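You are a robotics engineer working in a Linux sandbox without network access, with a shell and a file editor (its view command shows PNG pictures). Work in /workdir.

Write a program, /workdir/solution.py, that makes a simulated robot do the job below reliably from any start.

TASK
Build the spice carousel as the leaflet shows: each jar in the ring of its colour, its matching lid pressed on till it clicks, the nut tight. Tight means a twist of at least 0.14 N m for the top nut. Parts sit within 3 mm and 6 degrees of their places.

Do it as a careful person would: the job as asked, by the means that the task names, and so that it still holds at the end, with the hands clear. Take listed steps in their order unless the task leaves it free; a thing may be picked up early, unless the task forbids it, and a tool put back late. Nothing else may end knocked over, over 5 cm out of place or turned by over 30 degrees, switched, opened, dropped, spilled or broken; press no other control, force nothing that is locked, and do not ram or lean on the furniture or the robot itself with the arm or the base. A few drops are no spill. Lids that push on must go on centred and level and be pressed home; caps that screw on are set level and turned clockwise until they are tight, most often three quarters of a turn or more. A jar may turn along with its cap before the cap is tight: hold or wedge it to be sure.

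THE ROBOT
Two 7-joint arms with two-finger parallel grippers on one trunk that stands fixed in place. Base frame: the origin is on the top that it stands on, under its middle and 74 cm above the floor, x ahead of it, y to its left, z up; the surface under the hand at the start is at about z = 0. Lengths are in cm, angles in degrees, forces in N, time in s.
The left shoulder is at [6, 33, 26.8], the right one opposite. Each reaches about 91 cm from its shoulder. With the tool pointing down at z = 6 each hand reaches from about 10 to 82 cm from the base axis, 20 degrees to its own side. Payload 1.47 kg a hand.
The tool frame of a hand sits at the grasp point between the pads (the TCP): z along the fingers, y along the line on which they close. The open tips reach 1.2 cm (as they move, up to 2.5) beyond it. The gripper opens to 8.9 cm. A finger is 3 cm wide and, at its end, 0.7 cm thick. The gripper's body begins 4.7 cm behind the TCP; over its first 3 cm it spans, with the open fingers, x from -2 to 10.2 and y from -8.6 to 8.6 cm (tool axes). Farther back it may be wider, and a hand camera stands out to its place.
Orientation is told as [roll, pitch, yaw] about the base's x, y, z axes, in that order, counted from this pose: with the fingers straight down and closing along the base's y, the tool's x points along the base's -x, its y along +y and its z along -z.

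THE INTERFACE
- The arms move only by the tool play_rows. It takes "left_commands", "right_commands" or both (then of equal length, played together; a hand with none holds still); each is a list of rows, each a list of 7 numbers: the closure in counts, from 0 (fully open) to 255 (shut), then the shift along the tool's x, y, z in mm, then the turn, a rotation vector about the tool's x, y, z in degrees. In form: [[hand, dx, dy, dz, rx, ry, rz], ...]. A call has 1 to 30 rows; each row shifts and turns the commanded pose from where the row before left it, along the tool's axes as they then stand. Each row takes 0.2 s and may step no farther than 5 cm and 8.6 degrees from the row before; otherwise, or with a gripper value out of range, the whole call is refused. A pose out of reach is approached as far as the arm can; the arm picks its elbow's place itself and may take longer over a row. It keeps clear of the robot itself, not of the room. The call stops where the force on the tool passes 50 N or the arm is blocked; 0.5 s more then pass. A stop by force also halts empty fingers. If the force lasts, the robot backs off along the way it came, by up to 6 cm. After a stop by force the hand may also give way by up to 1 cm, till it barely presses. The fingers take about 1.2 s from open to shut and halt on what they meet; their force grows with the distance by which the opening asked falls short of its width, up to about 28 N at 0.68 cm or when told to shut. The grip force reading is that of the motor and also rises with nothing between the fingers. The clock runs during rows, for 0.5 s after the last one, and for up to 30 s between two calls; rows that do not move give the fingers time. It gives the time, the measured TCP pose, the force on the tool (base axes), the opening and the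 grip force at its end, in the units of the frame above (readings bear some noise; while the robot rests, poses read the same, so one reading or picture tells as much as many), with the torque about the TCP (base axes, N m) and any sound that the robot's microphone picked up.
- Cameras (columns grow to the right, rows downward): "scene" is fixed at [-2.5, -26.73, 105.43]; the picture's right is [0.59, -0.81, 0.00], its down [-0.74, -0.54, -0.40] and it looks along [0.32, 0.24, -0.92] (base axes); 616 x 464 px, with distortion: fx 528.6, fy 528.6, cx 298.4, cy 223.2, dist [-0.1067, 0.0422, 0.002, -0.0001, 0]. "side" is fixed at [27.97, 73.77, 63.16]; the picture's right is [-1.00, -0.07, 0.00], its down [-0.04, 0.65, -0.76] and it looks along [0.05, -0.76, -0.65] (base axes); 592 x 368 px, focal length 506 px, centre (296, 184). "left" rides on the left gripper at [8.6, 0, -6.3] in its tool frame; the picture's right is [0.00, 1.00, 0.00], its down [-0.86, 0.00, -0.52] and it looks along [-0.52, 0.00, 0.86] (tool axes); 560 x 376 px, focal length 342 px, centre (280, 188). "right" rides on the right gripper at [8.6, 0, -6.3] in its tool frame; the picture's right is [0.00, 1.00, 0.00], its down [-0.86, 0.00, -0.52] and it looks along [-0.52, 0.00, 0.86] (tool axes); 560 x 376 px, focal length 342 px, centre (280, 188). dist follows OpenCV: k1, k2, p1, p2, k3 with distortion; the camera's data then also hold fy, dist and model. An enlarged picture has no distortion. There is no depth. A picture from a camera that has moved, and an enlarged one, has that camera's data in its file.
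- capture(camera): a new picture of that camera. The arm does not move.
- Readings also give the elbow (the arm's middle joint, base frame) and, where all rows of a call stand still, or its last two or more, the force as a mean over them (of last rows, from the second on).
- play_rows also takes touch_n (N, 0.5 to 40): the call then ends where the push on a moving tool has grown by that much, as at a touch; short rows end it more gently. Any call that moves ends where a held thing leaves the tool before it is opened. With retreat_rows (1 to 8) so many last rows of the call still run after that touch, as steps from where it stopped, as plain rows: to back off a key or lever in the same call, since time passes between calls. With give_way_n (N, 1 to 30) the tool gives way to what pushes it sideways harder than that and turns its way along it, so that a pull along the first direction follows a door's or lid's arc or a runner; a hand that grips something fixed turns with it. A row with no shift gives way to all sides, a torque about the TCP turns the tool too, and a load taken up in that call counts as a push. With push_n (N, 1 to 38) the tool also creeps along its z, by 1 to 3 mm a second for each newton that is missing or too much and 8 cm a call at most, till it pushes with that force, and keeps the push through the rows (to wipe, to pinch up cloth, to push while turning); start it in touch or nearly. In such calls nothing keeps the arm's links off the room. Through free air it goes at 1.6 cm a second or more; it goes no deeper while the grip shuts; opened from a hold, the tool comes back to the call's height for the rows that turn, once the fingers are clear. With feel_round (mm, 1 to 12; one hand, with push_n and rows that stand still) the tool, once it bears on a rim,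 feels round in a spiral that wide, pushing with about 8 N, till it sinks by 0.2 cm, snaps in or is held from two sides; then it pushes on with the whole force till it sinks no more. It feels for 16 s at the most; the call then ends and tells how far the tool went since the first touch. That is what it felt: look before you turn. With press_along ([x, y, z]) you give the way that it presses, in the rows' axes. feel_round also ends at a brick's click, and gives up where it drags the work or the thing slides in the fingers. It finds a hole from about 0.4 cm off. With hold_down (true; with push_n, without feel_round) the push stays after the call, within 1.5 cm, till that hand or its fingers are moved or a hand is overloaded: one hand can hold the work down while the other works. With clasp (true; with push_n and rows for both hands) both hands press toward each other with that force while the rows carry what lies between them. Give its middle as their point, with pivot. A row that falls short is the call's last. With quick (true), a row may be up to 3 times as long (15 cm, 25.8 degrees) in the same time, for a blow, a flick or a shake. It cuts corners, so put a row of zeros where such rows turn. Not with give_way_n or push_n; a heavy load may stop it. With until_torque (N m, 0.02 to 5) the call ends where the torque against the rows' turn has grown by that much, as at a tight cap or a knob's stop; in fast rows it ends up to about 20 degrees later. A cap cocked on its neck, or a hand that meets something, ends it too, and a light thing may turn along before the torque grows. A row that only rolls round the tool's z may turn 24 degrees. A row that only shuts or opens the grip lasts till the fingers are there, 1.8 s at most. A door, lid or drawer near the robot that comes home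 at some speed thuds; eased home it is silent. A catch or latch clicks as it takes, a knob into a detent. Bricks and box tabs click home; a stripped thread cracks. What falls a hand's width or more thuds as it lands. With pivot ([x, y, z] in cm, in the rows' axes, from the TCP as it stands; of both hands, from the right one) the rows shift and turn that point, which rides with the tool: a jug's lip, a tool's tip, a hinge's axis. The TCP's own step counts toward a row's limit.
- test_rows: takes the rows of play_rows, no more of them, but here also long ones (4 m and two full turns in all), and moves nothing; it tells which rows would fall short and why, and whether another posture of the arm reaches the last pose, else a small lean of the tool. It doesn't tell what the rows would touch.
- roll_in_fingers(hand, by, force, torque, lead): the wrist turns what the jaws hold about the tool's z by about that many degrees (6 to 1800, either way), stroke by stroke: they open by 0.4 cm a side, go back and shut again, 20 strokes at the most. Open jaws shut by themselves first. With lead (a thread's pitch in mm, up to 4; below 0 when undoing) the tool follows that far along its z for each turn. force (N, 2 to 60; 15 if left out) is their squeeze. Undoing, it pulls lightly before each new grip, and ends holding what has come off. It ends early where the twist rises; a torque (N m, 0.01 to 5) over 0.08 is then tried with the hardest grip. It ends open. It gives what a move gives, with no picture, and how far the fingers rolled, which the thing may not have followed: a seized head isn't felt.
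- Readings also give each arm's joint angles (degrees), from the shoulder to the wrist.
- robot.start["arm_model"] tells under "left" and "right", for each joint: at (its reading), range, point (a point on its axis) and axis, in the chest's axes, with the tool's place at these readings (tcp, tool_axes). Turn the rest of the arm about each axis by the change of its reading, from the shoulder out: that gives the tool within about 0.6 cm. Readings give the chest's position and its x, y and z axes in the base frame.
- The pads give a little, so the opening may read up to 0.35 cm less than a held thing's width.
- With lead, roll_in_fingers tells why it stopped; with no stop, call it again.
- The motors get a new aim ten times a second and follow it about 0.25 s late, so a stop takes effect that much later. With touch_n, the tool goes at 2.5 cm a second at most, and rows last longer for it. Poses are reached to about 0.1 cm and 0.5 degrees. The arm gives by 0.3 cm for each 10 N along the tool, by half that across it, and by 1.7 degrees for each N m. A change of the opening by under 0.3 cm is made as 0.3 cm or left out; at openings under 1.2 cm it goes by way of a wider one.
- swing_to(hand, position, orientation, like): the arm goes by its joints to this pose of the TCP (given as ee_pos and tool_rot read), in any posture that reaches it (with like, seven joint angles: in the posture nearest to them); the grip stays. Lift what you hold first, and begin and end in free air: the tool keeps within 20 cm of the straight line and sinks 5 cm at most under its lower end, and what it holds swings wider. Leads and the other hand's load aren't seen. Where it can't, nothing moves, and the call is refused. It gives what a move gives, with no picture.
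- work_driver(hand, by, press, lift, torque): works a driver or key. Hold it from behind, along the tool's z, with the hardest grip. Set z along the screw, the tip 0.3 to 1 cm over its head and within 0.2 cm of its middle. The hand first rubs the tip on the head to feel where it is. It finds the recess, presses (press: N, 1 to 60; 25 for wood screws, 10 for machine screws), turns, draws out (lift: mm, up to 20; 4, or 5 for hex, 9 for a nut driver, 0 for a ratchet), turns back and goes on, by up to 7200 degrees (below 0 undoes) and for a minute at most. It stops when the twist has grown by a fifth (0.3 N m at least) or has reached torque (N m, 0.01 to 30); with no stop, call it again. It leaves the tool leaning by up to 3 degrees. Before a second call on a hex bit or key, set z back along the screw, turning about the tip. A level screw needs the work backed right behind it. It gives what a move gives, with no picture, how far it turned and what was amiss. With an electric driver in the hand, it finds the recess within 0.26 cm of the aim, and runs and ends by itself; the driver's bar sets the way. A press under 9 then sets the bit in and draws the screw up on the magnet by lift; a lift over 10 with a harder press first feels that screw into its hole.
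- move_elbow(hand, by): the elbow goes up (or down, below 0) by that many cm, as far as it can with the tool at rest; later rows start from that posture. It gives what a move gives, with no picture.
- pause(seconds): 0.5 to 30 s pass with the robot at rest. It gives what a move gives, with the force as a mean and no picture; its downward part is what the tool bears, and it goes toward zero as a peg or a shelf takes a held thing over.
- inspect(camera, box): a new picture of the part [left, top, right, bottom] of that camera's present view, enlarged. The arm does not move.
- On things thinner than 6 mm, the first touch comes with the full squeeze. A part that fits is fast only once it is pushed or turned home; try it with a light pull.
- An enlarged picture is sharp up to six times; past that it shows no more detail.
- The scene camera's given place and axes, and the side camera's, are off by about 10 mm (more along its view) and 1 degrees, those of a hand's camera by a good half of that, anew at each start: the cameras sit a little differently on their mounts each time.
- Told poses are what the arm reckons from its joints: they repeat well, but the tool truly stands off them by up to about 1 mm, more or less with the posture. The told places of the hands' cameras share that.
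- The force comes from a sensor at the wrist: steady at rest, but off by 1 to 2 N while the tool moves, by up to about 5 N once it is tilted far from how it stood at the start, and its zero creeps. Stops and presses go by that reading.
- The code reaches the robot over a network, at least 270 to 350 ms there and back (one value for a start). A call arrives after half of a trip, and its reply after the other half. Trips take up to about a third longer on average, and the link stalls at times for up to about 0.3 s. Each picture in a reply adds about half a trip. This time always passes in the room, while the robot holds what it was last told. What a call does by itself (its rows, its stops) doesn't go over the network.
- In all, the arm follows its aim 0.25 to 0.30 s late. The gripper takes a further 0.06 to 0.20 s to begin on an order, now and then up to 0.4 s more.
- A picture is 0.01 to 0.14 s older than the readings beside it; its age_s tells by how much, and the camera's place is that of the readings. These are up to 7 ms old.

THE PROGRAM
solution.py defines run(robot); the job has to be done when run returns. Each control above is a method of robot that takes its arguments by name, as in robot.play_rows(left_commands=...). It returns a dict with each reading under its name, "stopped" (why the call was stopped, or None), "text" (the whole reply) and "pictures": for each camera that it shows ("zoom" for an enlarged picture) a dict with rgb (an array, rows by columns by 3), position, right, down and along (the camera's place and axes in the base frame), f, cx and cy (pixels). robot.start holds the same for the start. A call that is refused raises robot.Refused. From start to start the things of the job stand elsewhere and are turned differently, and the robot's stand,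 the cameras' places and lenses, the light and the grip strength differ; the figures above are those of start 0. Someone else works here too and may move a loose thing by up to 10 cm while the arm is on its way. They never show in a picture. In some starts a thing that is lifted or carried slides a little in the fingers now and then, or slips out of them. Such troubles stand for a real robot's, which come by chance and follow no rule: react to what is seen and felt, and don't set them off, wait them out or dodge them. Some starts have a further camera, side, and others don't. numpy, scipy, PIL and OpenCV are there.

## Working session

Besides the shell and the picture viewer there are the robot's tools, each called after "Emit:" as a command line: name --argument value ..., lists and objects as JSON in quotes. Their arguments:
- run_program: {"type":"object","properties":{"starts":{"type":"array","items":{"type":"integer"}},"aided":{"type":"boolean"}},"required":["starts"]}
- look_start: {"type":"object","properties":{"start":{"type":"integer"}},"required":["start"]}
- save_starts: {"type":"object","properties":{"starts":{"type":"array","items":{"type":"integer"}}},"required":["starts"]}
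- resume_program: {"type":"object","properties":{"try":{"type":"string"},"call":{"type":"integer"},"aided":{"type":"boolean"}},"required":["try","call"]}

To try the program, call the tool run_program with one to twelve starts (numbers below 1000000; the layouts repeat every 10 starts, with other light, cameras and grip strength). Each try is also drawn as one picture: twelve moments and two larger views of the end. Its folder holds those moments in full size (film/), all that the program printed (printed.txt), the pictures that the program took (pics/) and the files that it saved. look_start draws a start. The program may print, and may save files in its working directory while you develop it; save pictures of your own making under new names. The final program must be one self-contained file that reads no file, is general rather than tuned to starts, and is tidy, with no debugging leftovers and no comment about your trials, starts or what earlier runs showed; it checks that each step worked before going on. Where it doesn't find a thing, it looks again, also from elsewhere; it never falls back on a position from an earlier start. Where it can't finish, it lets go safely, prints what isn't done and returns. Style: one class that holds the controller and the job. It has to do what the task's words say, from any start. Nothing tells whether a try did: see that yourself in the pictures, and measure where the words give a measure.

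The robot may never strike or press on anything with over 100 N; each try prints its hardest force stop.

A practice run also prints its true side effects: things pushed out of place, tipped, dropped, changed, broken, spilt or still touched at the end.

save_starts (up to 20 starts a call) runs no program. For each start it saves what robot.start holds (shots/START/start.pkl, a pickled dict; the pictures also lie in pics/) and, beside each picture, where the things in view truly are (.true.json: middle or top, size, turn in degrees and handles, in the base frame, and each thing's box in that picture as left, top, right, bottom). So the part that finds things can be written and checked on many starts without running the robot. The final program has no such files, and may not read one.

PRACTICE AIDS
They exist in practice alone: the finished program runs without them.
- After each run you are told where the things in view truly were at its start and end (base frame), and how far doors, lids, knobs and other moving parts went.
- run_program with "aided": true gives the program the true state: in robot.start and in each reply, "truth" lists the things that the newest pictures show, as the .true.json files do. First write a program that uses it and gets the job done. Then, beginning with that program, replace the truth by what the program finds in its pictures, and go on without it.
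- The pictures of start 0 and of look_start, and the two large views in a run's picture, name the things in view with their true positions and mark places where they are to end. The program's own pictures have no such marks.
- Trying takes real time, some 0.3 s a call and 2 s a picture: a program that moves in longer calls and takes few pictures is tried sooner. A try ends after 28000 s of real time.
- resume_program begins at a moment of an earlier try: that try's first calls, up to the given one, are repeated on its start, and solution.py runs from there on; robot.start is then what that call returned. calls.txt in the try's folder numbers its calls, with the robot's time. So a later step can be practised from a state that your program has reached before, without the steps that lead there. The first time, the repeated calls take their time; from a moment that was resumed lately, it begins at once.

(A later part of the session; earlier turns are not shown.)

```bash
cd /workdir; wc -l src/*.py; cat src/p1_head.py
```

```text
   49 src/collect.py
   59 src/dev.py
  199 src/p1_head.py
  196 src/p2_motion.py
  341 src/p3_vision.py
  479 src/p4_job.py
  133 src/vis.py
 1456 total
"""Builds the spice carousel in the leaflet's order: washer, turntable, sleeve, nut, jars, lids.

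Lengths are in cm and angles in degrees. A pose is [x, y, z, roll, tilt, yaw] of a TCP in the base frame;
a thing's pos is the middle of its underside. Everything is found with the two hand cameras.
"""
from itertools import product
from types import SimpleNamespace as Record

import cv2
import numpy as np
from scipy.ndimage import maximum_filter
from scipy.optimize import linear_sum_assignment
from scipy.spatial.transform import Rotation

# The robot.
SIDE = {'left': 1, 'right': -1}
OTHER = {'left': 'right', 'right': 'left'}
SHOULDER = {'left': np.array([6., 33., 26.8]), 'right': np.array([6., -33., 26.8])}
LENS, GAZE = np.array([8.6, 0., -6.3]), np.array([-.516, 0., .857])
WIDEST = 8.88
STANDS = [(6., y, r, 0., top) for y in (-33., 33.) for r, top in ((6.4, 1.2), (4.8, 22.))] + [(0., 0., 6.2, 0., 100.)]
UP = np.array([0., 0., 1.])
CRUISE = 22.5
PARK = {'left': np.array([20., 55., 30., 0., 0., 60.]), 'right': np.array([30., -55., 30., 0., 0., -120.])}
# Looks over the table: place looked at, distance, yaw and tilt.
SURVEY = {
    'left': [((32, 28), 46, 15, 20), ((27, 7), 46, 70, 20), ((14, 8), 46, 120, 10), ((16, 18), 44, 170, 10),
             ((31, 24), 46, 215, 20), ((37, 14), 34, 160, 0), ((38, 28), 46, 110, 20)],
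    'right': [((36, -15), 44, -5, 20), ((28, -32), 46, -90, 20), ((18, -14), 46, -130, 10), ((21, -36), 42, -180, 10),
              ((32, -30), 44, -260, 15), ((38, -38), 33, -170, 0), ((37, -12), 34, -90, 5)],
}

# The parts. solids: (radius, bottom, top). rims: circles that show as edges, (radius, height, side), where
# side 1 is the half that faces the camera, -1 the other half and 0 both. face: the circle that is searched for.
SHAPES = {
    'foot': Record(solids=[(7., 0., 1.14), (.5, 1.8, 15.3), (.4, 15.3, 16.7)], face=(7., 1.14),
                   rims=[(7., 1.14, -1), (7., .29, 1)]),
    'washer': Record(solids=[(2.7, 0., 1.)], face=(2.66, .96),
                     rims=[(2.54, 1., 0), (2.62, .66, 1), (2.62, .33, 1), (2.6, .05, 1)]),
    'turntable': Record(solids=[(11.2, 0., .8), (1.6, .8, 4.)], face=(2.42, 1.8),
                        rims=[(11.16, .72, -1), (1.57, 3.87, 0), (.54, 3.92, 0)]),
    'ring': Record(solids=[], rims=[(2.61, 1.8, -1), (2.56, .8, 1), (2.24, 1.8, 1), (2.3, .8, -1)]),
    'sleeve': Record(solids=[(1.3, 0., 8.45)], face=(1.28, 8.35), rims=[(1.28, 8.3, 0), (.54, 8.3, 0), (1.3, 0., 1)]),
    'nut': Record(solids=[(1.2, 0., 1.8), (1.72, 1.8, 3.3)], face=(1.72, 2.9),
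                  rims=[(1.72, 3., 0), (1.72, 1.8, 1), (1.2, 0., 1)]),
    'jar': Record(solids=[(2.15, 0., 6.1), (2.05, 6.1, 6.9), (1.86, 6.9, 8.05)], face=(1.84, 8.),
                  rims=[(1.86, 7.94, -1), (1.91, 6.93, 1), (2.15, 6.14, 1), (2.15, 5., 1), (2.15, 2.26, 1)]),
    'hole': Record(solids=[], rims=[(.18, 8.05, 0)]),
    'lid': Record(solids=[(2.25, 0., 1.6)], face=(2.23, 1.55), rims=[(2.22, 1.49, -1), (2.19, 0., 1)]),
}
# How they are held: width between the pads, opening round it, height of the TCP over the underside, depth down the
# fingers at which the thing's axis crosses them, tilts of the tool and top speed (cm a row). The long rod has to
# pass beside the gripper, so the washer and the turntable are held aslant.
GRIPS = {
    'washer': Record(width=5.35, opening=6.4, height=2.77, lead=.9, tilts=(-34, -17, 0), step=3.),
    'turntable': Record(width=3.15, opening=4.6, height=4.05, lead=1.84, tilts=(-33,), step=1.6),
    'sleeve': Record(width=2.55, opening=4., height=8.2, lead=1.17, tilts=(0, -20, -33), step=3.),
    'nut': Record(width=3.52, opening=5., height=3.3, lead=1.2, tilts=(0, -20, -33), step=3.),
    'jar': Record(width=4.23, opening=5.4, height=6.9, lead=1.2, tilts=(0, -20, -33), step=3.),
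    'lid': Record(width=4.48, opening=5.8, height=2.55, lead=.9, tilts=(0, -20, -33), step=3.),
}
# Where they go, as heights of the underside: for a last look, where it meets its guide, where it comes to rest, and home.
# A part that stops within play of its rest is in.
SEATS = {
    'foot': Record(home=0.),
    'washer': Record(peek=18., entry=16.7, rest=1.8, home=1.8, play=.5),
    'turntable': Record(peek=18., entry=16.7, rest=2.8, home=2.8, play=.5),
    'sleeve': Record(peek=18., entry=16.7, rest=6.8, home=6.8, play=.5),
    'nut': Record(peek=18., entry=16.7, rest=16.15, home=15.36, play=.3),
    'jar': Record(peek=6.6, entry=4.6, rest=3.6, home=3.6, play=.5),
    'lid': Record(peek=15.4, entry=11.65, rest=10.8, home=10.6, play=.4),
}
RING_PITCH, HOLE_PITCH = 8.3, .87
KINDS = ('turntable', 'foot', 'jar', 'nut', 'sleeve', 'washer', 'lid')  # the most telling first
# Hue, saturation and lightness (Lab) of the eight colours.
COLOURS = {'red': (37, 1., 45), 'orange': (56, .9, 55), 'yellow': (86, .75, 68), 'green': (134, .7, 45),
           'blue': (281, .55, 35), 'purple': (324, .7, 35), 'black': (70, .15, 28), 'white': (80, .15, 65)}
ORDER = ['washer', 'turntable', 'sleeve', 'nut'] + [f'{colour} {kind}' for kind in ('jar', 'lid') for colour in COLOURS]
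GRID = .1
TRAY_FLOOR, TRAY_RIM = .4, 1.2
FLOOR = .25  # Things stand on the table or on a tray.
MAP_CORNER, MAP_CELL = np.array([-10., -70.]), .2


def wrap(angle, period=360.):
    return (angle + period / 2) % period - period / 2


def unit(degrees):
    """Level unit vectors at these bearings."""
    a = np.radians(degrees)
    return np.stack([np.cos(a), np.sin(a), 0 * a], -1)


def turn(vector):
    return Rotation.from_rotvec(vector, degrees=True).as_matrix()


def ramp(value, zero, one):
    return np.clip((value - zero) / (one - zero), 0, 1)


def apart(a, b):
    """Distance as seen from above."""
    return np.linalg.norm(np.asarray(a)[..., :2] - np.asarray(b)[..., :2], axis=-1)


def bearing(origin, point):
    return np.degrees(np.arctan2(point[..., 1] - origin[1], point[..., 0] - origin[0]))


def axes_of(pose):
    return Rotation.from_euler('xyz', pose[..., 3:], degrees=True).as_matrix() @ np.diag([-1., 1., -1.])


def tip_depth(opening):
    """How far the fingertips reach beyond the TCP."""
    return np.sqrt(5.5 ** 2 - (opening / 2 - .9) ** 2) - 2.99


def gripper_points(opening):
    """Points all over the gripper, in the tool's axes."""
    half, tip = opening / 2, tip_depth(opening)
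    boxes = [((-1.5, half, tip - 4), (1.5, half + .7, tip)), ((-.8, half, tip - 4.4), (.8, half + 1.4, tip - .5)),
             ((-1.3, half, tip - 6), (1.3, half + 3, tip - 4.4)), ((-1.3, half, -7.5), (1.3, half + 4.7, -4.2)),
             ((-2, 0, -9), (2, 5.3, -4.7)), ((-3.4, 0, -15), (3.4, 5.3, -9)), ((-5.3, 0, -12), (-2.5, 2.5, -8.3)),
             ((7.6, 0, -9.4), (11.2, 1.6, -5.7)), ((3.5, 0, -12), (8, 1.2, -8.5))]
    points = [p for low, high in boxes for p in product(*(np.linspace(a, b, int((b - a) / 1.6) + 2) for a, b in zip(low, high)))]
    return np.vstack([points, np.multiply(points, [1, -1, 1])])


def backed(pose, height):
    """A pose drawn back along the fingers till the TCP is at a height."""
    along = axes_of(pose)[:, 2]
    return pose + np.r_[along * (height - pose[2]) / along[2], 0, 0, 0]


def grasp_pose(kind, pos, tilt, yaw):
    """The pose that holds a thing standing at pos."""
    grip, sin, cos = GRIPS[kind], abs(np.sin(np.radians(tilt))), np.cos(np.radians(tilt))
    height = max(grip.height, tip_depth(grip.width) * cos + 1.5 * sin + .1)
    return np.r_[pos + height * UP - grip.lead * sin * unit(yaw), 0, tilt, yaw]


def viewpoint(target, distance, yaw, tilt):
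    """The pose whose camera looks at a place on the table."""
    pose = np.array([*target[:2], 0., 0., tilt, yaw])
    return pose - np.r_[axes_of(pose) @ (LENS + distance * GAZE), 0, 0, 0]


def project(view, points):
    q = (points - view.eye) @ view.axes
    return view.centre + view.f * q[..., :2] / np.maximum(q[..., 2:], .5)


def cast(view, pixel, height):
    """Where the ray through a pixel meets a level plane."""
    ray = view.axes @ np.r_[(pixel - view.centre) / view.f, 1.]
    return view.eye + ray * (height - view.eye[2]) / min(ray[2], -.01)


def sample(image, pixels):
    flat = pixels.reshape(-1, 2).astype(np.float32)
    values = cv2.remap(image, np.resize(flat, (len(flat) // 1000 + 1, 1000, 2)), None, cv2.INTER_LINEAR)
    return values.reshape((-1,) + image.shape[2:])[:len(flat)].reshape(pixels.shape[:-1] + image.shape[2:])


def hidden(points, eye, cylinders):
    """Which points the upright cylinders (x, y, radius, bottom, top) hide from the eye."""
    c = np.reshape(cylinders, (1, -1, 5))
    ray = (eye - points)[:, None]
    rise = np.where(abs(ray[..., 2]) < 1e-6, 1e-6, ray[..., 2])
    first, last = np.sort([(c[..., 3] + .1 - points[:, 2:]) / rise, (c[..., 4] - .1 - points[:, 2:]) / rise], 0).clip(0, 1)
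    off = c[..., :2] - points[:, None, :2]
    t = ((off * ray[..., :2]).sum(-1) / ((ray[..., :2] ** 2).sum(-1) + 1e-9)).clip(first, last)
    return ((last > first) & (apart(t[..., None] * ray, off) < c[..., 2] - .1)).any(1)


def hull(pos, rot, solid, margin):
    """Points that enclose a solid (radius, bottom, top) of a thing."""
    radius, bottom, top = solid
    circle = (radius + margin) * unit(np.arange(0, 360, 10))
    return pos + np.vstack([circle + (bottom - margin) * UP, circle + (top + margin) * UP]) @ rot.T


def saturation(lab):
    return np.hypot(lab[..., 1], lab[..., 2]) / (lab[..., 0] + 10)


def colour_gap(lab, colour):
    """How unlike a named colour Lab values are; below 1 is a match."""
    hue, depth, lightness = COLOURS[colour]
    if depth < .3:
        beyond = (lab[..., 0] - lightness) * (1 if colour == 'black' else -1)
        return np.hypot(np.maximum(saturation(lab) - depth, 0) / .3, np.maximum(beyond, 0) / 30)
    off = wrap(np.degrees(np.arctan2(lab[..., 2], lab[..., 1])) - hue)
    return np.hypot(off / 22, np.maximum(depth - saturation(lab), 0) / (.65 * depth))
```

```bash
cd /workdir; cat src/p2_motion.py
```

```text
class Carousel:
    """The controller and the job. One hand works at a time; a step that goes wrong raises RuntimeError."""

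    def __init__(self, robot):
        self.robot, self.state = robot, robot.start
        self.hand, self.held = 'right', None
        self.closure = dict.fromkeys(SIDE, 0)
        self.mount = {hand: np.zeros(7) for hand in SIDE}
        self.things, self.last_seen, self.rings = {}, {}, {}
        self.snags, self.clicked = [], False
        self.trays, self.leaflet = None, None

    # ------------------------------------------------------------------ moving

    def reading(self, name):
        return np.array(self.state[f'{self.hand}_{name}'], float)

    def pose(self):
        """The working hand's pose, with the yaw counted on through the wrist's whole range."""
        pose = np.r_[self.reading('ee_pos'), self.reading('tool_rot')]
        rough = bearing(SHOULDER[self.hand], pose) + SIDE[self.hand] * (self.reading('joint angles')[6] + 160)
        pose[5] = rough + wrap(pose[5] - rough)
        return pose

    def call(self, control, **arguments):
        """Runs a control, listens for a click and keeps track of the held thing."""
        try:
            self.state = getattr(self.robot, control)(**arguments)
        except self.robot.Refused as refusal:
            raise RuntimeError(f'{control} was refused: {refusal}') from refusal
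        self.clicked |= 'snap' in self.state['text']
        thing = self.held
        if thing:
            pose = self.pose()
            thing.frame = axes_of(pose)
            thing.pos, thing.rot = pose[:3] + thing.frame @ thing.offset, thing.frame @ thing.attitude
            if 'left the tool' in self.state['text'] or self.reading('opening') < GRIPS[thing.kind].width - 1.:
                self.held = None
                self.lose(thing)
                raise RuntimeError(f'the {thing.name} slipped out of the fingers')
        return self.state

    def play(self, steps, **options):
        rows = [[self.closure[self.hand], *map(float, step)] for step in steps]
        return self.call('play_rows', **{self.hand + '_commands': rows}, **options)

    def set_fingers(self, opening):
        self.closure[self.hand] = round(255 * (1 - opening / WIDEST))
        self.play(np.zeros((1, 6)))

    def steps(self, poses, step):
        """Rows through poses. They bend round the robot's stands, and a jar or lid round the rod."""
        keep_out = [(SHOULDER[self.hand], 24.), (np.zeros(3), 20.)]
        if self.held and self.held.colour:
            keep_out.append((self.base().pos, 7.))
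        path, t = [self.pose()], np.linspace(0, 1, 101)
        for goal in poses:
            line, along = path[-1] + np.outer(t, goal - path[-1]), unit(bearing(path[-1], goal))
            across = np.cross(UP, along)
            for centre, radius in keep_out:
                radius, aside = min(radius, *apart(line[[0, -1]], centre)), (line[:, :3] - centre) @ across
                needed = np.sqrt((radius ** 2 - ((line[:, :3] - centre) @ along) ** 2).clip(0))
                line[:, :3] += np.outer((needed - abs(aside)).clip(0), np.copysign(1, aside[50]) * across)
            swing = bearing(SHOULDER[self.hand], line)
            line[:, 5] += swing - swing[0] - t * (swing[-1] - swing[0])
            change = np.diff(line, axis=0, prepend=line[:1])
            rows = np.cumsum(np.maximum(np.linalg.norm(change[:, :3], axis=1), np.linalg.norm(change[:, 3:], axis=1) / 1.8) / step + 1e-9)
            marks = np.linspace(0, rows[-1], int(rows[-1]) + 2)[1:]
            path += list(np.transpose([np.interp(marks, rows, column) for column in line.T]))
        path = np.array(path)
        axes = axes_of(path)
        return np.c_[10 * np.einsum('ni,nij->nj', np.diff(path[:, :3], axis=0), axes[:-1]),
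                     Rotation.from_matrix(axes[:-1].transpose(0, 2, 1) @ axes[1:]).as_rotvec(degrees=True)]

    def move(self, *poses, step=None, **options):
        """Moves through poses. With touch_n, it returns False where a touch ended the move."""
        steps = self.steps(poses, step or (GRIPS[self.held.kind].step if self.held else 4.5))
        for first in range(0, len(steps), 30):
            stopped = self.play(steps[first:first + 30], **options)['stopped']
            if stopped and options:
                return False
            if stopped or 'out of reach' in self.state['text'] and np.linalg.norm(self.pose()[:3] - poses[-1][:3]) > .5:
                raise RuntimeError(stopped or 'a pose was out of reach')
        return True

    def shift(self, by, **options):
        return self.move(self.pose() + np.r_[by, 0, 0, 0], **options)

    def route(self, goal):
        """The way to a pose over all that stands on the table."""
        start, level = self.pose(), self.cruise(self.held.kind if self.held else None)
        return [np.r_[pose[:2], level, pose[3:]] for pose in (start, goal) if pose[2] < level - .5] + [goal]

    @staticmethod
    def cruise(kind):
        return CRUISE if kind in (None, 'jar') else max(CRUISE, GRIPS[kind].height + 19.5)

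    def travel(self, goal):
        self.move(*self.route(goal))

    def can_reach(self, *poses):
        rows = [[self.closure[self.hand], *map(float, step)] for step in self.steps(self.route(poses[0]) + list(poses[1:]), 15.)]
        try:
            return 'fall short' not in self.robot.test_rows(**{self.hand + '_commands': rows})['text']
        except self.robot.Refused:
            return False

    def withdraw(self):
        """Draws the hand back along its fingers, up to the cruising height."""
        if self.pose()[2] < CRUISE - .5:
            self.move(backed(self.pose(), CRUISE))

    def park(self):
        self.travel(PARK[self.hand])
        if abs(self.reading('joint angles')[2]) > 100:
            self.call('swing_to', hand=self.hand, position=PARK[self.hand][:3].tolist(), orientation=PARK[self.hand][3:].tolist(),
                      like=[20, -60, -25, 140, -25, 90, -100])

    def use(self, hand):
        if hand != self.hand:
            self.park()
            self.hand = hand

    # ------------------------------------------------------------------ choosing how to hold

    def inside(self, points):
        """How far points lie inside (above 0) or outside a tray."""
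        return sample(self.trays, (points[..., :2] - MAP_CORNER) / MAP_CELL)

    def floor(self, pos):
        return FLOOR if self.trays is None else TRAY_FLOOR * (self.inside(pos) > 0)

    def room(self, poses, points, pos, but):
        """For poses that differ in yaw alone, the least gap between points in the tool's axes and what stands round pos."""
        world = poses[:, None, :3] + points @ axes_of(poses).transpose(0, 2, 1)
        height, low = world[0, :, 2], np.argsort(world[0, :, 2])[:200]
        # The leaflet leans back from just behind the farthest thing.
        gap = (self.leaflet + .55 * height - world[..., 0]).min(1)
        # A tray's rim is shunned but rules nothing out, since the map is rough and the fingers come down gently.
        rim = np.maximum(np.sign(self.inside(pos)) * self.inside(world[:, low]) - .35, height[low] - TRAY_RIM).min(1)
        gap = np.minimum(gap, np.maximum(rim, .2 + .03 * rim))
        rings = [(*t.pos[:2], 10.9, t.pos[2], t.pos[2] + 1.8) for t in self.things.values()
                 if t.kind == 'turntable' and t.state != 'held' and t.name not in but]
        spread = apart(world[0], pos)
        for x, y, radius, bottom, top in self.cylinders(but) + STANDS + rings:
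            beyond = np.maximum(bottom - height, height - top)
            near = (beyond < 1.3) & (abs(spread - apart(pos, (x, y))) < radius + 1.3)
            beside = np.hypot(world[:, near, 0] - x, world[:, near, 1] - y) - radius
            gap = np.minimum(gap, np.maximum(beside, beyond[near]).min(1, initial=9.))
        return gap

    def stances(self, hand, kind, pos, tilts, but, rises=(0.,)):
        """The ways for a hand to hold a thing standing at pos, with their costs. A rise is a grip so much higher up."""
        grip, shoulder, found = GRIPS[kind], SHOULDER[hand], []
        gripper, around = gripper_points(grip.opening), np.arange(20, 296, 5)
        swept = np.vstack([gripper - back * UP for back in (0, 2, 5, 9)])
        yaws = bearing(shoulder, pos) + SIDE[hand] * around
        for tilt, rise in product(tilts, rises):
            poses = np.array([grasp_pose(kind, pos + rise * UP, tilt, yaw) for yaw in yaws])
            room = self.room(poses, swept, pos, but)
            wrist = apart(poses[:, :3] - 25 * axes_of(poses)[:, :, 2], shoulder)
            cost = 3 * ramp(room, 1.2, .1) ** 2 + 4 * ramp(room, .4, .1) + abs(tilt) / 30 + 2 * rise
            cost += ramp(wrist, 24, 17) + 2 * ramp(wrist, 55, 72)
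            cost += .5 * ramp(abs(around - 157), 100, 140) + 2 * ramp(-SIDE[hand] * pos[1], 0, 25)
            cost += abs(yaws - self.pose()[5]) / 500 if hand == self.hand else .6
            cost += ramp(apart(pos, shoulder), 17, 12) * abs(around - 180) / 30 + 9 * ramp(apart(pos, SHOULDER[OTHER[hand]]), 26, 20)
            for snag in self.snags:
                cost += 3 * (apart(snag, pos) < 2) * (abs(snag[4] - tilt) < 5) * ramp(abs(wrap(yaws - snag[5], 180)), 50, 20)
            found += [Record(cost=cost[k], hand=hand, pose=poses[k], tilt=tilt, yaw=yaws[k], rise=rise)
                      for k in np.flatnonzero((room > .1) & (wrist > 16.5) & (wrist < 72))]
        return found

    def choose(self, stances, kind):
        """The best of the stances that the arm can reach; its hand becomes the working one."""
        for _ in range(min(len(stances), 16)):
            best = min(stances, key=lambda stance: stance.cost)
            self.use(best.hand)
            hover = np.r_[best.pose[:2], self.cruise(kind), best.pose[3:]] if self.held else backed(best.pose, CRUISE)
            if self.can_reach(hover, best.pose):
                return best
            for stance in stances:
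                if (stance.hand, stance.tilt) == (best.hand, best.tilt):
                    stance.cost += .5 + 50 * (abs(stance.yaw - best.yaw) < 12)
        raise RuntimeError(f'there is no room or reach for the {kind}')

    def carry_pose(self, pos, tilt, yaw):
        """The pose that stands the held thing upright at pos."""
        axes = axes_of(np.r_[pos, 0, tilt, yaw])
        axis = axes @ self.held.attitude[:, 2]
        lean = min(np.degrees(np.arccos(axis[2].clip(-1, 1))), 35.)
        axes = turn(lean * unit(bearing(np.zeros(3), axis) - 90)) @ axes
        angles = Rotation.from_matrix(axes @ np.diag([-1., 1., -1.])).as_euler('xyz', degrees=True)
        return np.r_[pos - axes @ self.held.offset, angles[:2], yaw + wrap(angles[2] - yaw)]
```

```bash
cd /workdir; cat src/p3_vision.py
```

```text
    # ------------------------------------------------------------------ pictures

    def look(self):
        """Takes a picture with the working hand's camera."""
        picture = self.robot.capture(camera=self.hand)['pictures'][self.hand]
        u, _, vt = np.linalg.svd(np.array([picture['right'], picture['down'], picture['along']]).T)
        rgb = cv2.GaussianBlur(picture['rgb'].astype(np.float32) / 255, (0, 0), .7)
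        view = Record(hand=self.hand, pose=self.pose(), opening=self.reading('opening'),
                      lab=cv2.cvtColor(rgb, cv2.COLOR_RGB2Lab), centre=np.array([picture['cx'], picture['cy']]) - .5,
                      told=(np.array(picture['position'], float), u @ vt, picture['f']))
        self.remount(view)
        return view

    def remount(self, view):
        """Corrects a view's camera by the calibration, and marks what the fingers leave clear."""
        place, axes, f = view.told
        mount = self.mount[view.hand]
        view.eye, view.axes, view.f = place + axes @ mount[:3], axes @ turn(mount[3:6]), f * (1 + mount[6])
        view.clear = np.zeros(view.lab.shape[:2], np.float32)
        view.clear[3:-3, 3:-3] = 1
        half, tip, slack = view.opening / 2, tip_depth(view.opening), .1 if mount.any() else .6
        for side in (-1, 1):
            section = (half - slack, tip + slack), (half + 1.1 + slack, tip + slack), (half - slack, tip - 4), (half + 2.5, tip - 4.5)
            corners = np.array([(x, side * y, z) for x in (-1.5 - slack, 1.5 + slack) for y, z in section])
            self.blank(view, view.pose[:3] + corners @ axes_of(view.pose).T)

    @staticmethod
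    def blank(view, points):
        cv2.fillConvexPoly(view.clear, cv2.convexHull(project(view, points).round().astype(np.int32)), 0)

    def cylinders(self, but=()):
        """The solids of all things that stand somewhere."""
        return [(*t.pos[:2], radius, t.pos[2] + bottom, t.pos[2] + top) for t in self.things.values()
                if t.state in ('loose', 'fitted') and t.name not in but for radius, bottom, top in SHAPES[t.kind].solids]

    def visible(self, view, points, but=()):
        return (sample(view.clear, project(view, points)) > .9) & ~hidden(points, view.eye, self.cylinders(but))

    @staticmethod
    def flatten(view, height, middle, reach):
        """The picture as a map of a level plane: its corner, colours, edge directions and valid part."""
        rows, columns = view.clear.shape
        seen = np.array([cast(view, np.array(c), height)[:2] for c in product((0, columns), (0, rows))])
        low = np.maximum(seen.min(0), np.subtract(middle[:2], reach))
        high = np.maximum(np.minimum(seen.max(0), np.add(middle[:2], reach)), low + 1)
        xs, ys = np.arange(low[0], high[0], GRID), np.arange(low[1], high[1], GRID)
        pixels = project(view, np.stack(np.broadcast_arrays(xs[None], ys[:, None], height), -1)).astype(np.float32)
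        blur = GRID / 2 * view.f / np.linalg.norm(view.eye - [*middle[:2], height])
        lab = cv2.remap(cv2.GaussianBlur(view.lab, (0, 0), blur) if blur > .7 else view.lab, pixels, None, cv2.INTER_LINEAR)
        valid = cv2.erode(cv2.remap(view.clear, pixels, None, cv2.INTER_NEAREST), np.ones((3, 3)))
        dx, dy = (cv2.Sobel(lab, -1, a, 1 - a, scale=1 / 8) for a in (1, 0))
        xx, yy, xy = (cv2.transform(a * b, np.ones((1, 3))) for a, b in ((dx, dx), (dy, dy), (dx, dy)))
        return Record(low=low, lab=lab, valid=valid, edges=((xx - yy) + 2j * xy) / (xx + yy + 1) * valid)

    @staticmethod
    def around(image, radius, order=0, width=.08):
        """At each place of a map, the mean over a circle round it, weighted by a harmonic of the bearing."""
        t = np.arange(-int(radius / GRID) - 4, int(radius / GRID) + 5) * GRID
        z = t[None] + 1j * t[:, None]
        kernel = np.exp(-.5 * ((abs(z) - radius) / width) ** 2)
        kernel = kernel / kernel.sum() * np.exp(-1j * order * np.angle(z))
        pairs = [(image.real, kernel.real)] + ([(-image.imag, kernel.imag)] if np.iscomplexobj(image) else [])
        return sum(cv2.filter2D(a.astype(np.float32), -1, b, borderType=cv2.BORDER_CONSTANT) for a, b in pairs)

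    def detect(self, view, kind, middle=(27., -5.), reach=(29., 60.), floor=FLOOR):
        """Places where the view shows the top of a thing of this kind, the likeliest first."""
        radius, top = SHAPES[kind].face
        plan = self.flatten(view, floor + top, middle, np.add(reach, radius + RING_PITCH * (kind == 'turntable')))
        score = self.around(plan.edges, radius, 2, .15 if kind in ('turntable', 'foot', 'nut') else .08)
        score /= np.maximum(self.around(plan.valid, radius), .75)
        if kind == 'turntable':
            rings = np.maximum(score - .3, 0)
            pattern = self.around(rings + 0j, RING_PITCH, 8, .15) + 1j * self.around(-1j * rings, RING_PITCH, 8, .15)
            score = np.tanh(abs(pattern) * 12)
        elif kind in ('washer', 'sleeve'):
            score = np.sqrt(score.clip(0) * self.around(plan.edges, .58, 2).clip(0))
        peaks = (score == maximum_filter(score, 21)) & (score > .35) & (plan.valid > 0)
        bearings, found = np.arange(0, 360, 10), []
        spokes = unit(bearings)[:, :2] / GRID
        for i, j in np.argwhere(peaks[1:-1, 1:-1]) + 1:
            cell = np.array([k + (a - c) / (2 * (a - 2 * b + c) - 1e-9)
                             for k, (a, b, c) in ((j, score[i, j - 1:j + 2]), (i, score[i - 1:i + 2, j]))])
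            face = np.median(sample(plan.lab, cell + .76 * radius * spokes), axis=0)
            core = sample(plan.lab, cell + .3 * spokes)[:, 0].mean()
            busy = sample(abs(plan.edges), cell + np.array([.25, .4, .55])[:, None, None] * radius * spokes).mean()
            grey, pierced = ramp(saturation(face), .45, .3), ramp(face[0] - core, 3, 12)
            likeness = {'foot': grey * ramp(face[0], 65, 50), 'nut': grey * ramp(face[0], 50, 35), 'turntable': 1.,
                        'washer': grey * pierced, 'sleeve': (1 - grey) * pierced, 'lid': ramp(busy, .65, .3),
                        'jar': grey * ramp(face[0], 30, 45) * (.6 + .4 * ramp(busy, .15, .35))}[kind]
            holes = -sample(plan.lab, cell + HOLE_PITCH * spokes)[:, 0] @ np.exp(6j * np.radians(bearings))
            pos = np.r_[plan.low + GRID * cell, floor]
            if score[i, j] * likeness > .35 and (abs(pos[:2] - middle[:2]) < reach).all():
                found.append(Record(kind=kind, view=view, pos=pos, pixel=project(view, pos + top * UP),
                                    score=score[i, j] * likeness,
                                    yaw=-np.angle(pattern[i, j], deg=True) / 8 if kind == 'turntable' else np.angle(holes, deg=True) / 6))
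        return sorted(found, key=lambda f: -f.score)

    # ------------------------------------------------------------------ fitting shapes to pictures

    def pieces(self, thing, holes):
        """The round shapes that a thing is made of or carries, with their places on it."""
        pieces = [(thing.kind, np.zeros(3))]
        if thing.kind == 'jar' and holes:
            pieces += [('hole', place) for place in np.vstack([np.zeros(3), HOLE_PITCH * unit(np.arange(0, 360, 60))])]
        if thing.kind == 'turntable':
            pieces += [('ring', RING_PITCH * unit(45 * k)) for k in range(8)]
        return pieces + [(rider.kind, self.seat(rider)) for rider in self.riders(thing)]

    def outline(self, thing, view, holes):
        """Points on the edges of a thing that the view should show, their directions and outward normals."""
        eye, parts, solids = (view.eye - thing.pos) @ thing.rot, [], []
        for kind, place in self.pieces(thing, holes):
            for radius, height, side in SHAPES[kind].rims:
                out = unit(np.linspace(0, 360, int(np.clip(16 * radius, 8, 80)), endpoint=False))
                points = place + radius * out + height * UP
                facing = ((eye - points) * out).sum(1) / np.linalg.norm(eye - points, axis=1)
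                parts.append(np.hstack([points, np.cross(UP, out), out])[side * facing >= .05 * abs(side)])
            for radius, bottom, top in SHAPES[kind].solids:
                solids.append((*place[:2], radius, place[2] + bottom, place[2] + top))
                if top - bottom > 1.2 and apart(eye, place) > 1.5 * radius:
                    spread = np.degrees(np.arccos(radius / apart(eye, place)))
                    for out in unit(bearing(place, eye) + np.array([-spread, spread])):
                        heights = np.arange(bottom + .3, top - .2, .35)
                        parts.append([np.r_[place + radius * out + h * UP, UP, out] for h in heights])
        parts = np.vstack(parts)
        parts = parts[~hidden(parts[:, :3], eye, solids)]
        parts = parts[self.visible(view, thing.pos + parts[:, :3] @ thing.rot.T, [thing.name] + [r.name for r in self.riders(thing)])]
        return parts[:, :3], parts[:, 3:6], parts[:, 6:]

    def trace(self, thing, view, window):
        """Finds a thing's edges within a window (cm) of where they are expected."""
        points, along, out = self.outline(thing, view, holes=window < .2 and thing.state != 'held')
        world = thing.pos + (points + thing.swell * out) @ thing.rot.T
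        pixels = project(view, world)
        tangent = project(view, world + .01 * along @ thing.rot.T) - pixels
        tangent /= np.linalg.norm(tangent, axis=1, keepdims=True) + 1e-9
        normal = tangent[:, ::-1] * [1, -1]
        scale = view.f / np.linalg.norm(view.eye - (world.mean(0) if len(world) else thing.pos))
        width = max(2., round(window * scale))
        steps = np.arange(-width - 1, width + 1.1, .5)
        lines = pixels[:, None] + steps[:, None] * normal[:, None]
        profile = sum(sample(view.lab, lines + k * tangent[:, None]) for k in (-1, 0, 1)) / 3
        slope, steps = np.linalg.norm(profile[:, 2:] - profile[:, :-2], axis=2), steps[2:-2]
        peak = (slope[:, 1:-1] >= slope[:, 2:]) & (slope[:, 1:-1] >= slope[:, :-2])
        best = np.argmax(peak * np.sqrt(slope[:, 1:-1]) * np.exp(-(steps / width) ** 2), axis=1)
        a, b, c = (slope[np.arange(len(best)), best + k] for k in range(3))
        offset = steps[best] + (.25 * (a - c) / np.minimum(a - 2 * b + c, -1e-6)).clip(-.5, .5)
        weight = ramp(b, .7, 3.) * (b >= np.maximum(a, c))
        return Record(thing=thing, view=view, points=points, out=out, normal=normal, weight=weight, soft=width / 3,
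                      pixels=pixels + offset[:, None] * normal,
                      match=(ramp(b, .7, 1.5) * (weight > 0) * (abs(offset) < max(.8, .06 * scale))).sum() / max(len(b), 15))

    def adjust(self, things, marks, slack, calibrate):
        """One robust Gauss-Newton step of the things' poses, and maybe the camera mounts, toward the marks.

        slack says how far each thing may stray from its prior: shift, turn and a swelling of its radii.
        """
        first = {id(t): 14 + 7 * k for k, t in enumerate(things)}
        strayed = np.concatenate([self.mount[hand] * calibrate for hand in SIDE] + [t.strayed for t in things])
        mount_slack = np.array([1., 1., 1.5, 1., 1., 1., .002]) if calibrate else np.full(7, 1e-6)
        prior = np.concatenate([mount_slack] * 2 + [slack(t) for t in things]) ** -2.
        blocks = []
        for m in marks:
            thing, view = m.thing, m.view
            arm = (m.points + thing.swell * m.out) @ thing.rot.T
            q = (thing.pos + arm - view.eye) @ view.axes
            lateral = (m.normal * q[:, :2]).sum(1) / q[:, 2]
            by_q = view.f / q[:, 2:] * np.c_[m.normal, -lateral]
            by_world = by_q @ view.axes.T
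            jacobian = np.c_[-by_q, np.radians(np.cross(by_q, q)), view.f * lateral, by_world @ thing.frame,
                             np.radians(np.cross(arm, by_world)) @ thing.frame, (by_world * (m.out @ thing.rot.T)).sum(1)]
            columns = np.r_[np.arange(7) + 7 * (view.hand == 'right'), np.arange(7) + first[id(thing)]]
            miss = (m.normal * (project(view, thing.pos + arm) - m.pixels)).sum(1)
            blocks.append((jacobian, columns, miss, m.weight * 2 / np.sqrt(1 + m.weight.sum() / 20), m.soft))
        step = np.zeros(len(prior))
        for _ in range(5):
            hessian, gradient = np.diag(prior), prior * strayed
            for jacobian, columns, miss, weight, soft in blocks:
                weighted = jacobian.T * weight / (1 + ((miss + jacobian @ step[columns]) / soft) ** 2)
                hessian[np.ix_(columns, columns)] += weighted @ jacobian
                gradient[columns] += weighted @ miss
            step = -np.linalg.solve(hessian, gradient)
        for thing in things:
            change = step[first[id(thing)]:][:7]
            thing.strayed = thing.strayed + change
            thing.pos, thing.rot = thing.pos + thing.frame @ change[:3], turn(thing.frame @ change[3:6]) @ thing.rot
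            thing.swell += change[6]
        if calibrate:
            self.mount = {hand: self.mount[hand] + step[7 * k:7 * k + 7] for k, hand in enumerate(SIDE)}
            for view in {id(m.view): m.view for m in marks}.values():
                self.remount(view)

    def slack(self, thing):
        if thing.state == 'held':
            return np.array([.3, .05, .3, .7, 3., 2., .02])
        if thing.state == 'fitted':
            rocking = .8 if any(t.kind == 'jar' and t.state == 'fitted' for t in self.things.values()) else .05
            return np.array([.3, .3, .06, rocking, rocking, 10., .02])
        return np.array([1., 1., .02 if thing.kind == 'foot' else .25 if self.trays is None else .07, .01, .01, 10., .03])

    def fit(self, things, windows=(.4, .3, .19, .12, .1), calibrate=False):
        """Fits things to the views that show them; returns the share of edges matched in the last one."""
        for thing in things:
            thing.strayed, thing.swell = np.zeros(7), 0.
        for window in windows:
            marks = [self.trace(thing, view, window) for thing in things for view in thing.views]
            self.adjust(things, marks, self.slack, calibrate)
        return self.trace(things[-1], things[-1].views[-1], .15).match

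    def best_fit(self, thing, starts):
        """Fits a thing from its pose and, unless that matches well, from others (pos, rot); keeps the best."""
        known, fits = thing.pos, []
        for thing.pos, thing.rot in [(thing.pos, thing.rot), *starts]:
            match = self.fit([thing])
            fits.append(Record(match=match, pos=thing.pos, rot=thing.rot))
            if match > .92:
                break
        best = max(fits, key=lambda fit: fit.match - .1 * np.linalg.norm(fit.pos - known))
        thing.pos, thing.rot = best.pos, best.rot
        return best.match

    def shows(self, view, thing):
        """Whether a view shows a thing where it is thought to be; None if too little of it would show."""
        probe = Record(**{**vars(thing), 'views': [view]})
        if len(self.outline(probe, view, holes=False)[0]) < 30:
            return None
        return bool(self.fit([probe]) > .35 and apart(probe.pos, thing.pos) < (.5 if thing.state == 'fitted' else 1.))

    # ------------------------------------------------------------------ telling things and colours apart

    @staticmethod
    def new_thing(found):
        return Record(name=None, kind=found.kind, colour=None, state='loose', pos=found.pos.copy(), rot=turn(found.yaw * UP),
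                      views=[found.view], frame=np.eye(3), strayed=np.zeros(7), swell=0.)

    def tint(self, thing, points, views):
        """The median colour of points on a thing; views that show a jar's side count for more."""
        points, colours = thing.pos + points @ thing.rot.T, []
        for view in views:
            keep = self.visible(view, points, but=(thing.name,))
            if thing.kind == 'jar':
                sight = (view.eye - points) / np.linalg.norm(view.eye - points, axis=1, keepdims=True)
                facing = ((points - thing.pos)[:, :2] * sight[:, :2]).sum(1) / 2
                keep = np.repeat(np.arange(len(points)), (keep * (10 * facing).clip(0) ** 2).astype(int))
            colours.append(sample(view.lab, project(view, points[keep])))
        colours = np.vstack(colours)
        return np.median(colours, axis=0) if len(colours) else None

    def colour_gaps(self, thing, views):
        circle = unit(np.arange(0, 360, 10))
        tint = self.tint(thing, 2.07 * circle + 6.35 * UP if thing.kind == 'jar' else 1.4 * circle + 1.6 * UP, views)
        return np.array([1.5 if tint is None else colour_gap(tint, colour) for colour in COLOURS])

    def gather(self, found, reach):
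        """Groups the finds of several views into things, those seen best first."""
        groups = []
        for f in sorted(found, key=lambda f: -f.score):
            top = SHAPES[f.kind].face[1]
            f.pos = cast(f.view, f.pixel, top + (0. if f.kind == 'foot' else self.floor(f.pos))) - top * UP
            near = [g for g in groups if g.kind == f.kind and apart(g.pos, f.pos) < reach]
            if not near:
                groups.append(self.new_thing(f))
                groups[-1].finds = [f]
            elif all(v is not f.view for v in near[0].views):
                near[0].views.append(f.view)
                near[0].finds.append(f)
                near[0].pos = np.mean([other.pos for other in near[0].finds], axis=0)
        for group in groups:
            group.score = sum(f.score ** 2 for f in group.finds)
        return sorted(groups, key=lambda g: -g.score)

    def explained(self, thing):
        """Whether a find is the robot's stand, or lies where another thing is known to be."""
        taken = STANDS + [c for c in self.cylinders(but=(thing.name,)) if c[3] < thing.pos[2] + SHAPES[thing.kind].solids[-1][2]]
        return any(apart(thing.pos, c) < c[2] + SHAPES[thing.kind].solids[0][0] - 1. for c in taken)

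    def take_stock(self, found):
        """Names the things still missing among the finds of several views."""
        groups = [g for g in self.gather(found, .9) if len(g.views) > 1]
        for kind in KINDS:
            names = [f'{colour} {kind}' for colour in COLOURS] if kind in ('jar', 'lid') else [kind]
            wanted = [k for k, name in enumerate(names) if name not in self.things]
            choice = []
            for group in groups:
                if wanted and group.kind == kind and not self.explained(group) and all(apart(group.pos, g.pos) > 3.5 for g in choice):
                    self.fit([group])
                    choice.append(group)
            if not choice:
                continue
            gaps = np.array([self.colour_gaps(g, g.views)[wanted] if len(names) > 1 else [0.] for g in choice])
            cost = gaps.clip(0, 2) - np.array([np.log(g.score) for g in choice])[:, None]
            for i, j in zip(*linear_sum_assignment(cost)):
                if gaps[i, j] < (1.4 if kind == 'jar' else 1.):
                    thing = choice[i]
                    thing.name, thing.colour = names[wanted[j]], list(COLOURS)[wanted[j]] if len(names) > 1 else None
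                    self.things[thing.name] = thing

    def calibrate(self, found):
        """Finds how the hand cameras truly sit, by making the views of the same things agree."""
        for reach, soft in ((2.5, 6.), (2.5, 3.), (1.2, 1.5), (.8, 1.)):
            groups = [g for g in self.gather([f for f in found if f.score > .6], reach) if len(g.views) > 2]
            marks = [Record(thing=g, view=f.view, points=np.tile(SHAPES[g.kind].face[1] * UP, (2, 1)), out=np.zeros((2, 3)),
                            normal=np.eye(2), pixels=f.pixel, weight=np.full(2, .3), soft=soft) for g in groups for f in g.finds]
            self.adjust(groups, marks, self.slack, True)
        self.take_stock(found)
        if not self.things:
            raise RuntimeError('no parts are to be seen')
        self.fit(list(self.things.values()), (.4, .3, .3, .19, .12, .1), calibrate=True)

    def map_trays(self, views):
        """Maps the trays, which are grey where the table is not."""
        cells = np.stack(np.meshgrid(np.arange(400), np.arange(700)), -1) * MAP_CELL + MAP_CORNER
        coloured = grey = 0
        for view in views:
            bare = Record(**{**vars(view), 'clear': view.clear.copy()})
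            for thing in self.things.values():
                for solid in SHAPES[thing.kind].solids:
                    self.blank(bare, hull(thing.pos, thing.rot, solid, .25))
            shade = (saturation(view.lab) - .28) * bare.clear
            shades = [sample(shade, project(view, np.insert(cells, 2, height, -1))) for height in (0., TRAY_RIM)]
            coloured, grey = coloured + (np.max(shades, 0) > 0), grey + (shades[0] < 0)
        table = cv2.morphologyEx(np.uint8(coloured > 1), cv2.MORPH_OPEN, np.ones((2, 2)))
        _, labels, stats, _ = cv2.connectedComponentsWithStats(table)
        table *= stats[labels, cv2.CC_STAT_AREA] * MAP_CELL ** 2 > 60
        open_ground = np.all([apart(cells, stand) > stand[2] + .5 for stand in STANDS], 0) & (table == 0)
        open_ground &= (cells[..., 0] > 9) & (cells[..., 0] < self.leaflet + .5)
        grey, trays = cv2.morphologyEx(np.uint8(open_ground & (grey > 1)), cv2.MORPH_OPEN, np.ones((4, 4))), np.zeros_like(table)
        for contour in cv2.findContours(grey, cv2.RETR_EXTERNAL, cv2.CHAIN_APPROX_SIMPLE)[0]:
            if cv2.contourArea(cv2.convexHull(contour)) * MAP_CELL ** 2 > 250:
                box = cv2.boxPoints(cv2.minAreaRect(contour))
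                cv2.fillConvexPoly(trays, cv2.convexHull(np.vstack([box, box + [2.5 / MAP_CELL, 0]]).round().astype(np.int32)), 1)
        trays[table > 0] = 0
        self.trays = MAP_CELL * (cv2.distanceTransform(trays, cv2.DIST_L2, 5) - cv2.distanceTransform(1 - trays, cv2.DIST_L2, 5))

    def read_rings(self):
        """Tells which ring of the turntable has which colour."""
        table, circle = self.things['turntable'], 2.43 * unit(np.arange(0, 360, 10)) + 1.8 * UP
        tints = [self.tint(table, RING_PITCH * unit(45 * k) + circle, table.views) for k in range(8)]
        gaps = np.array([[1.5 if tint is None else colour_gap(tint, colour) for tint in tints] for colour in COLOURS])
        self.rings = dict(zip(COLOURS, 45 * linear_sum_assignment(gaps.clip(0, 3))[1]))
```

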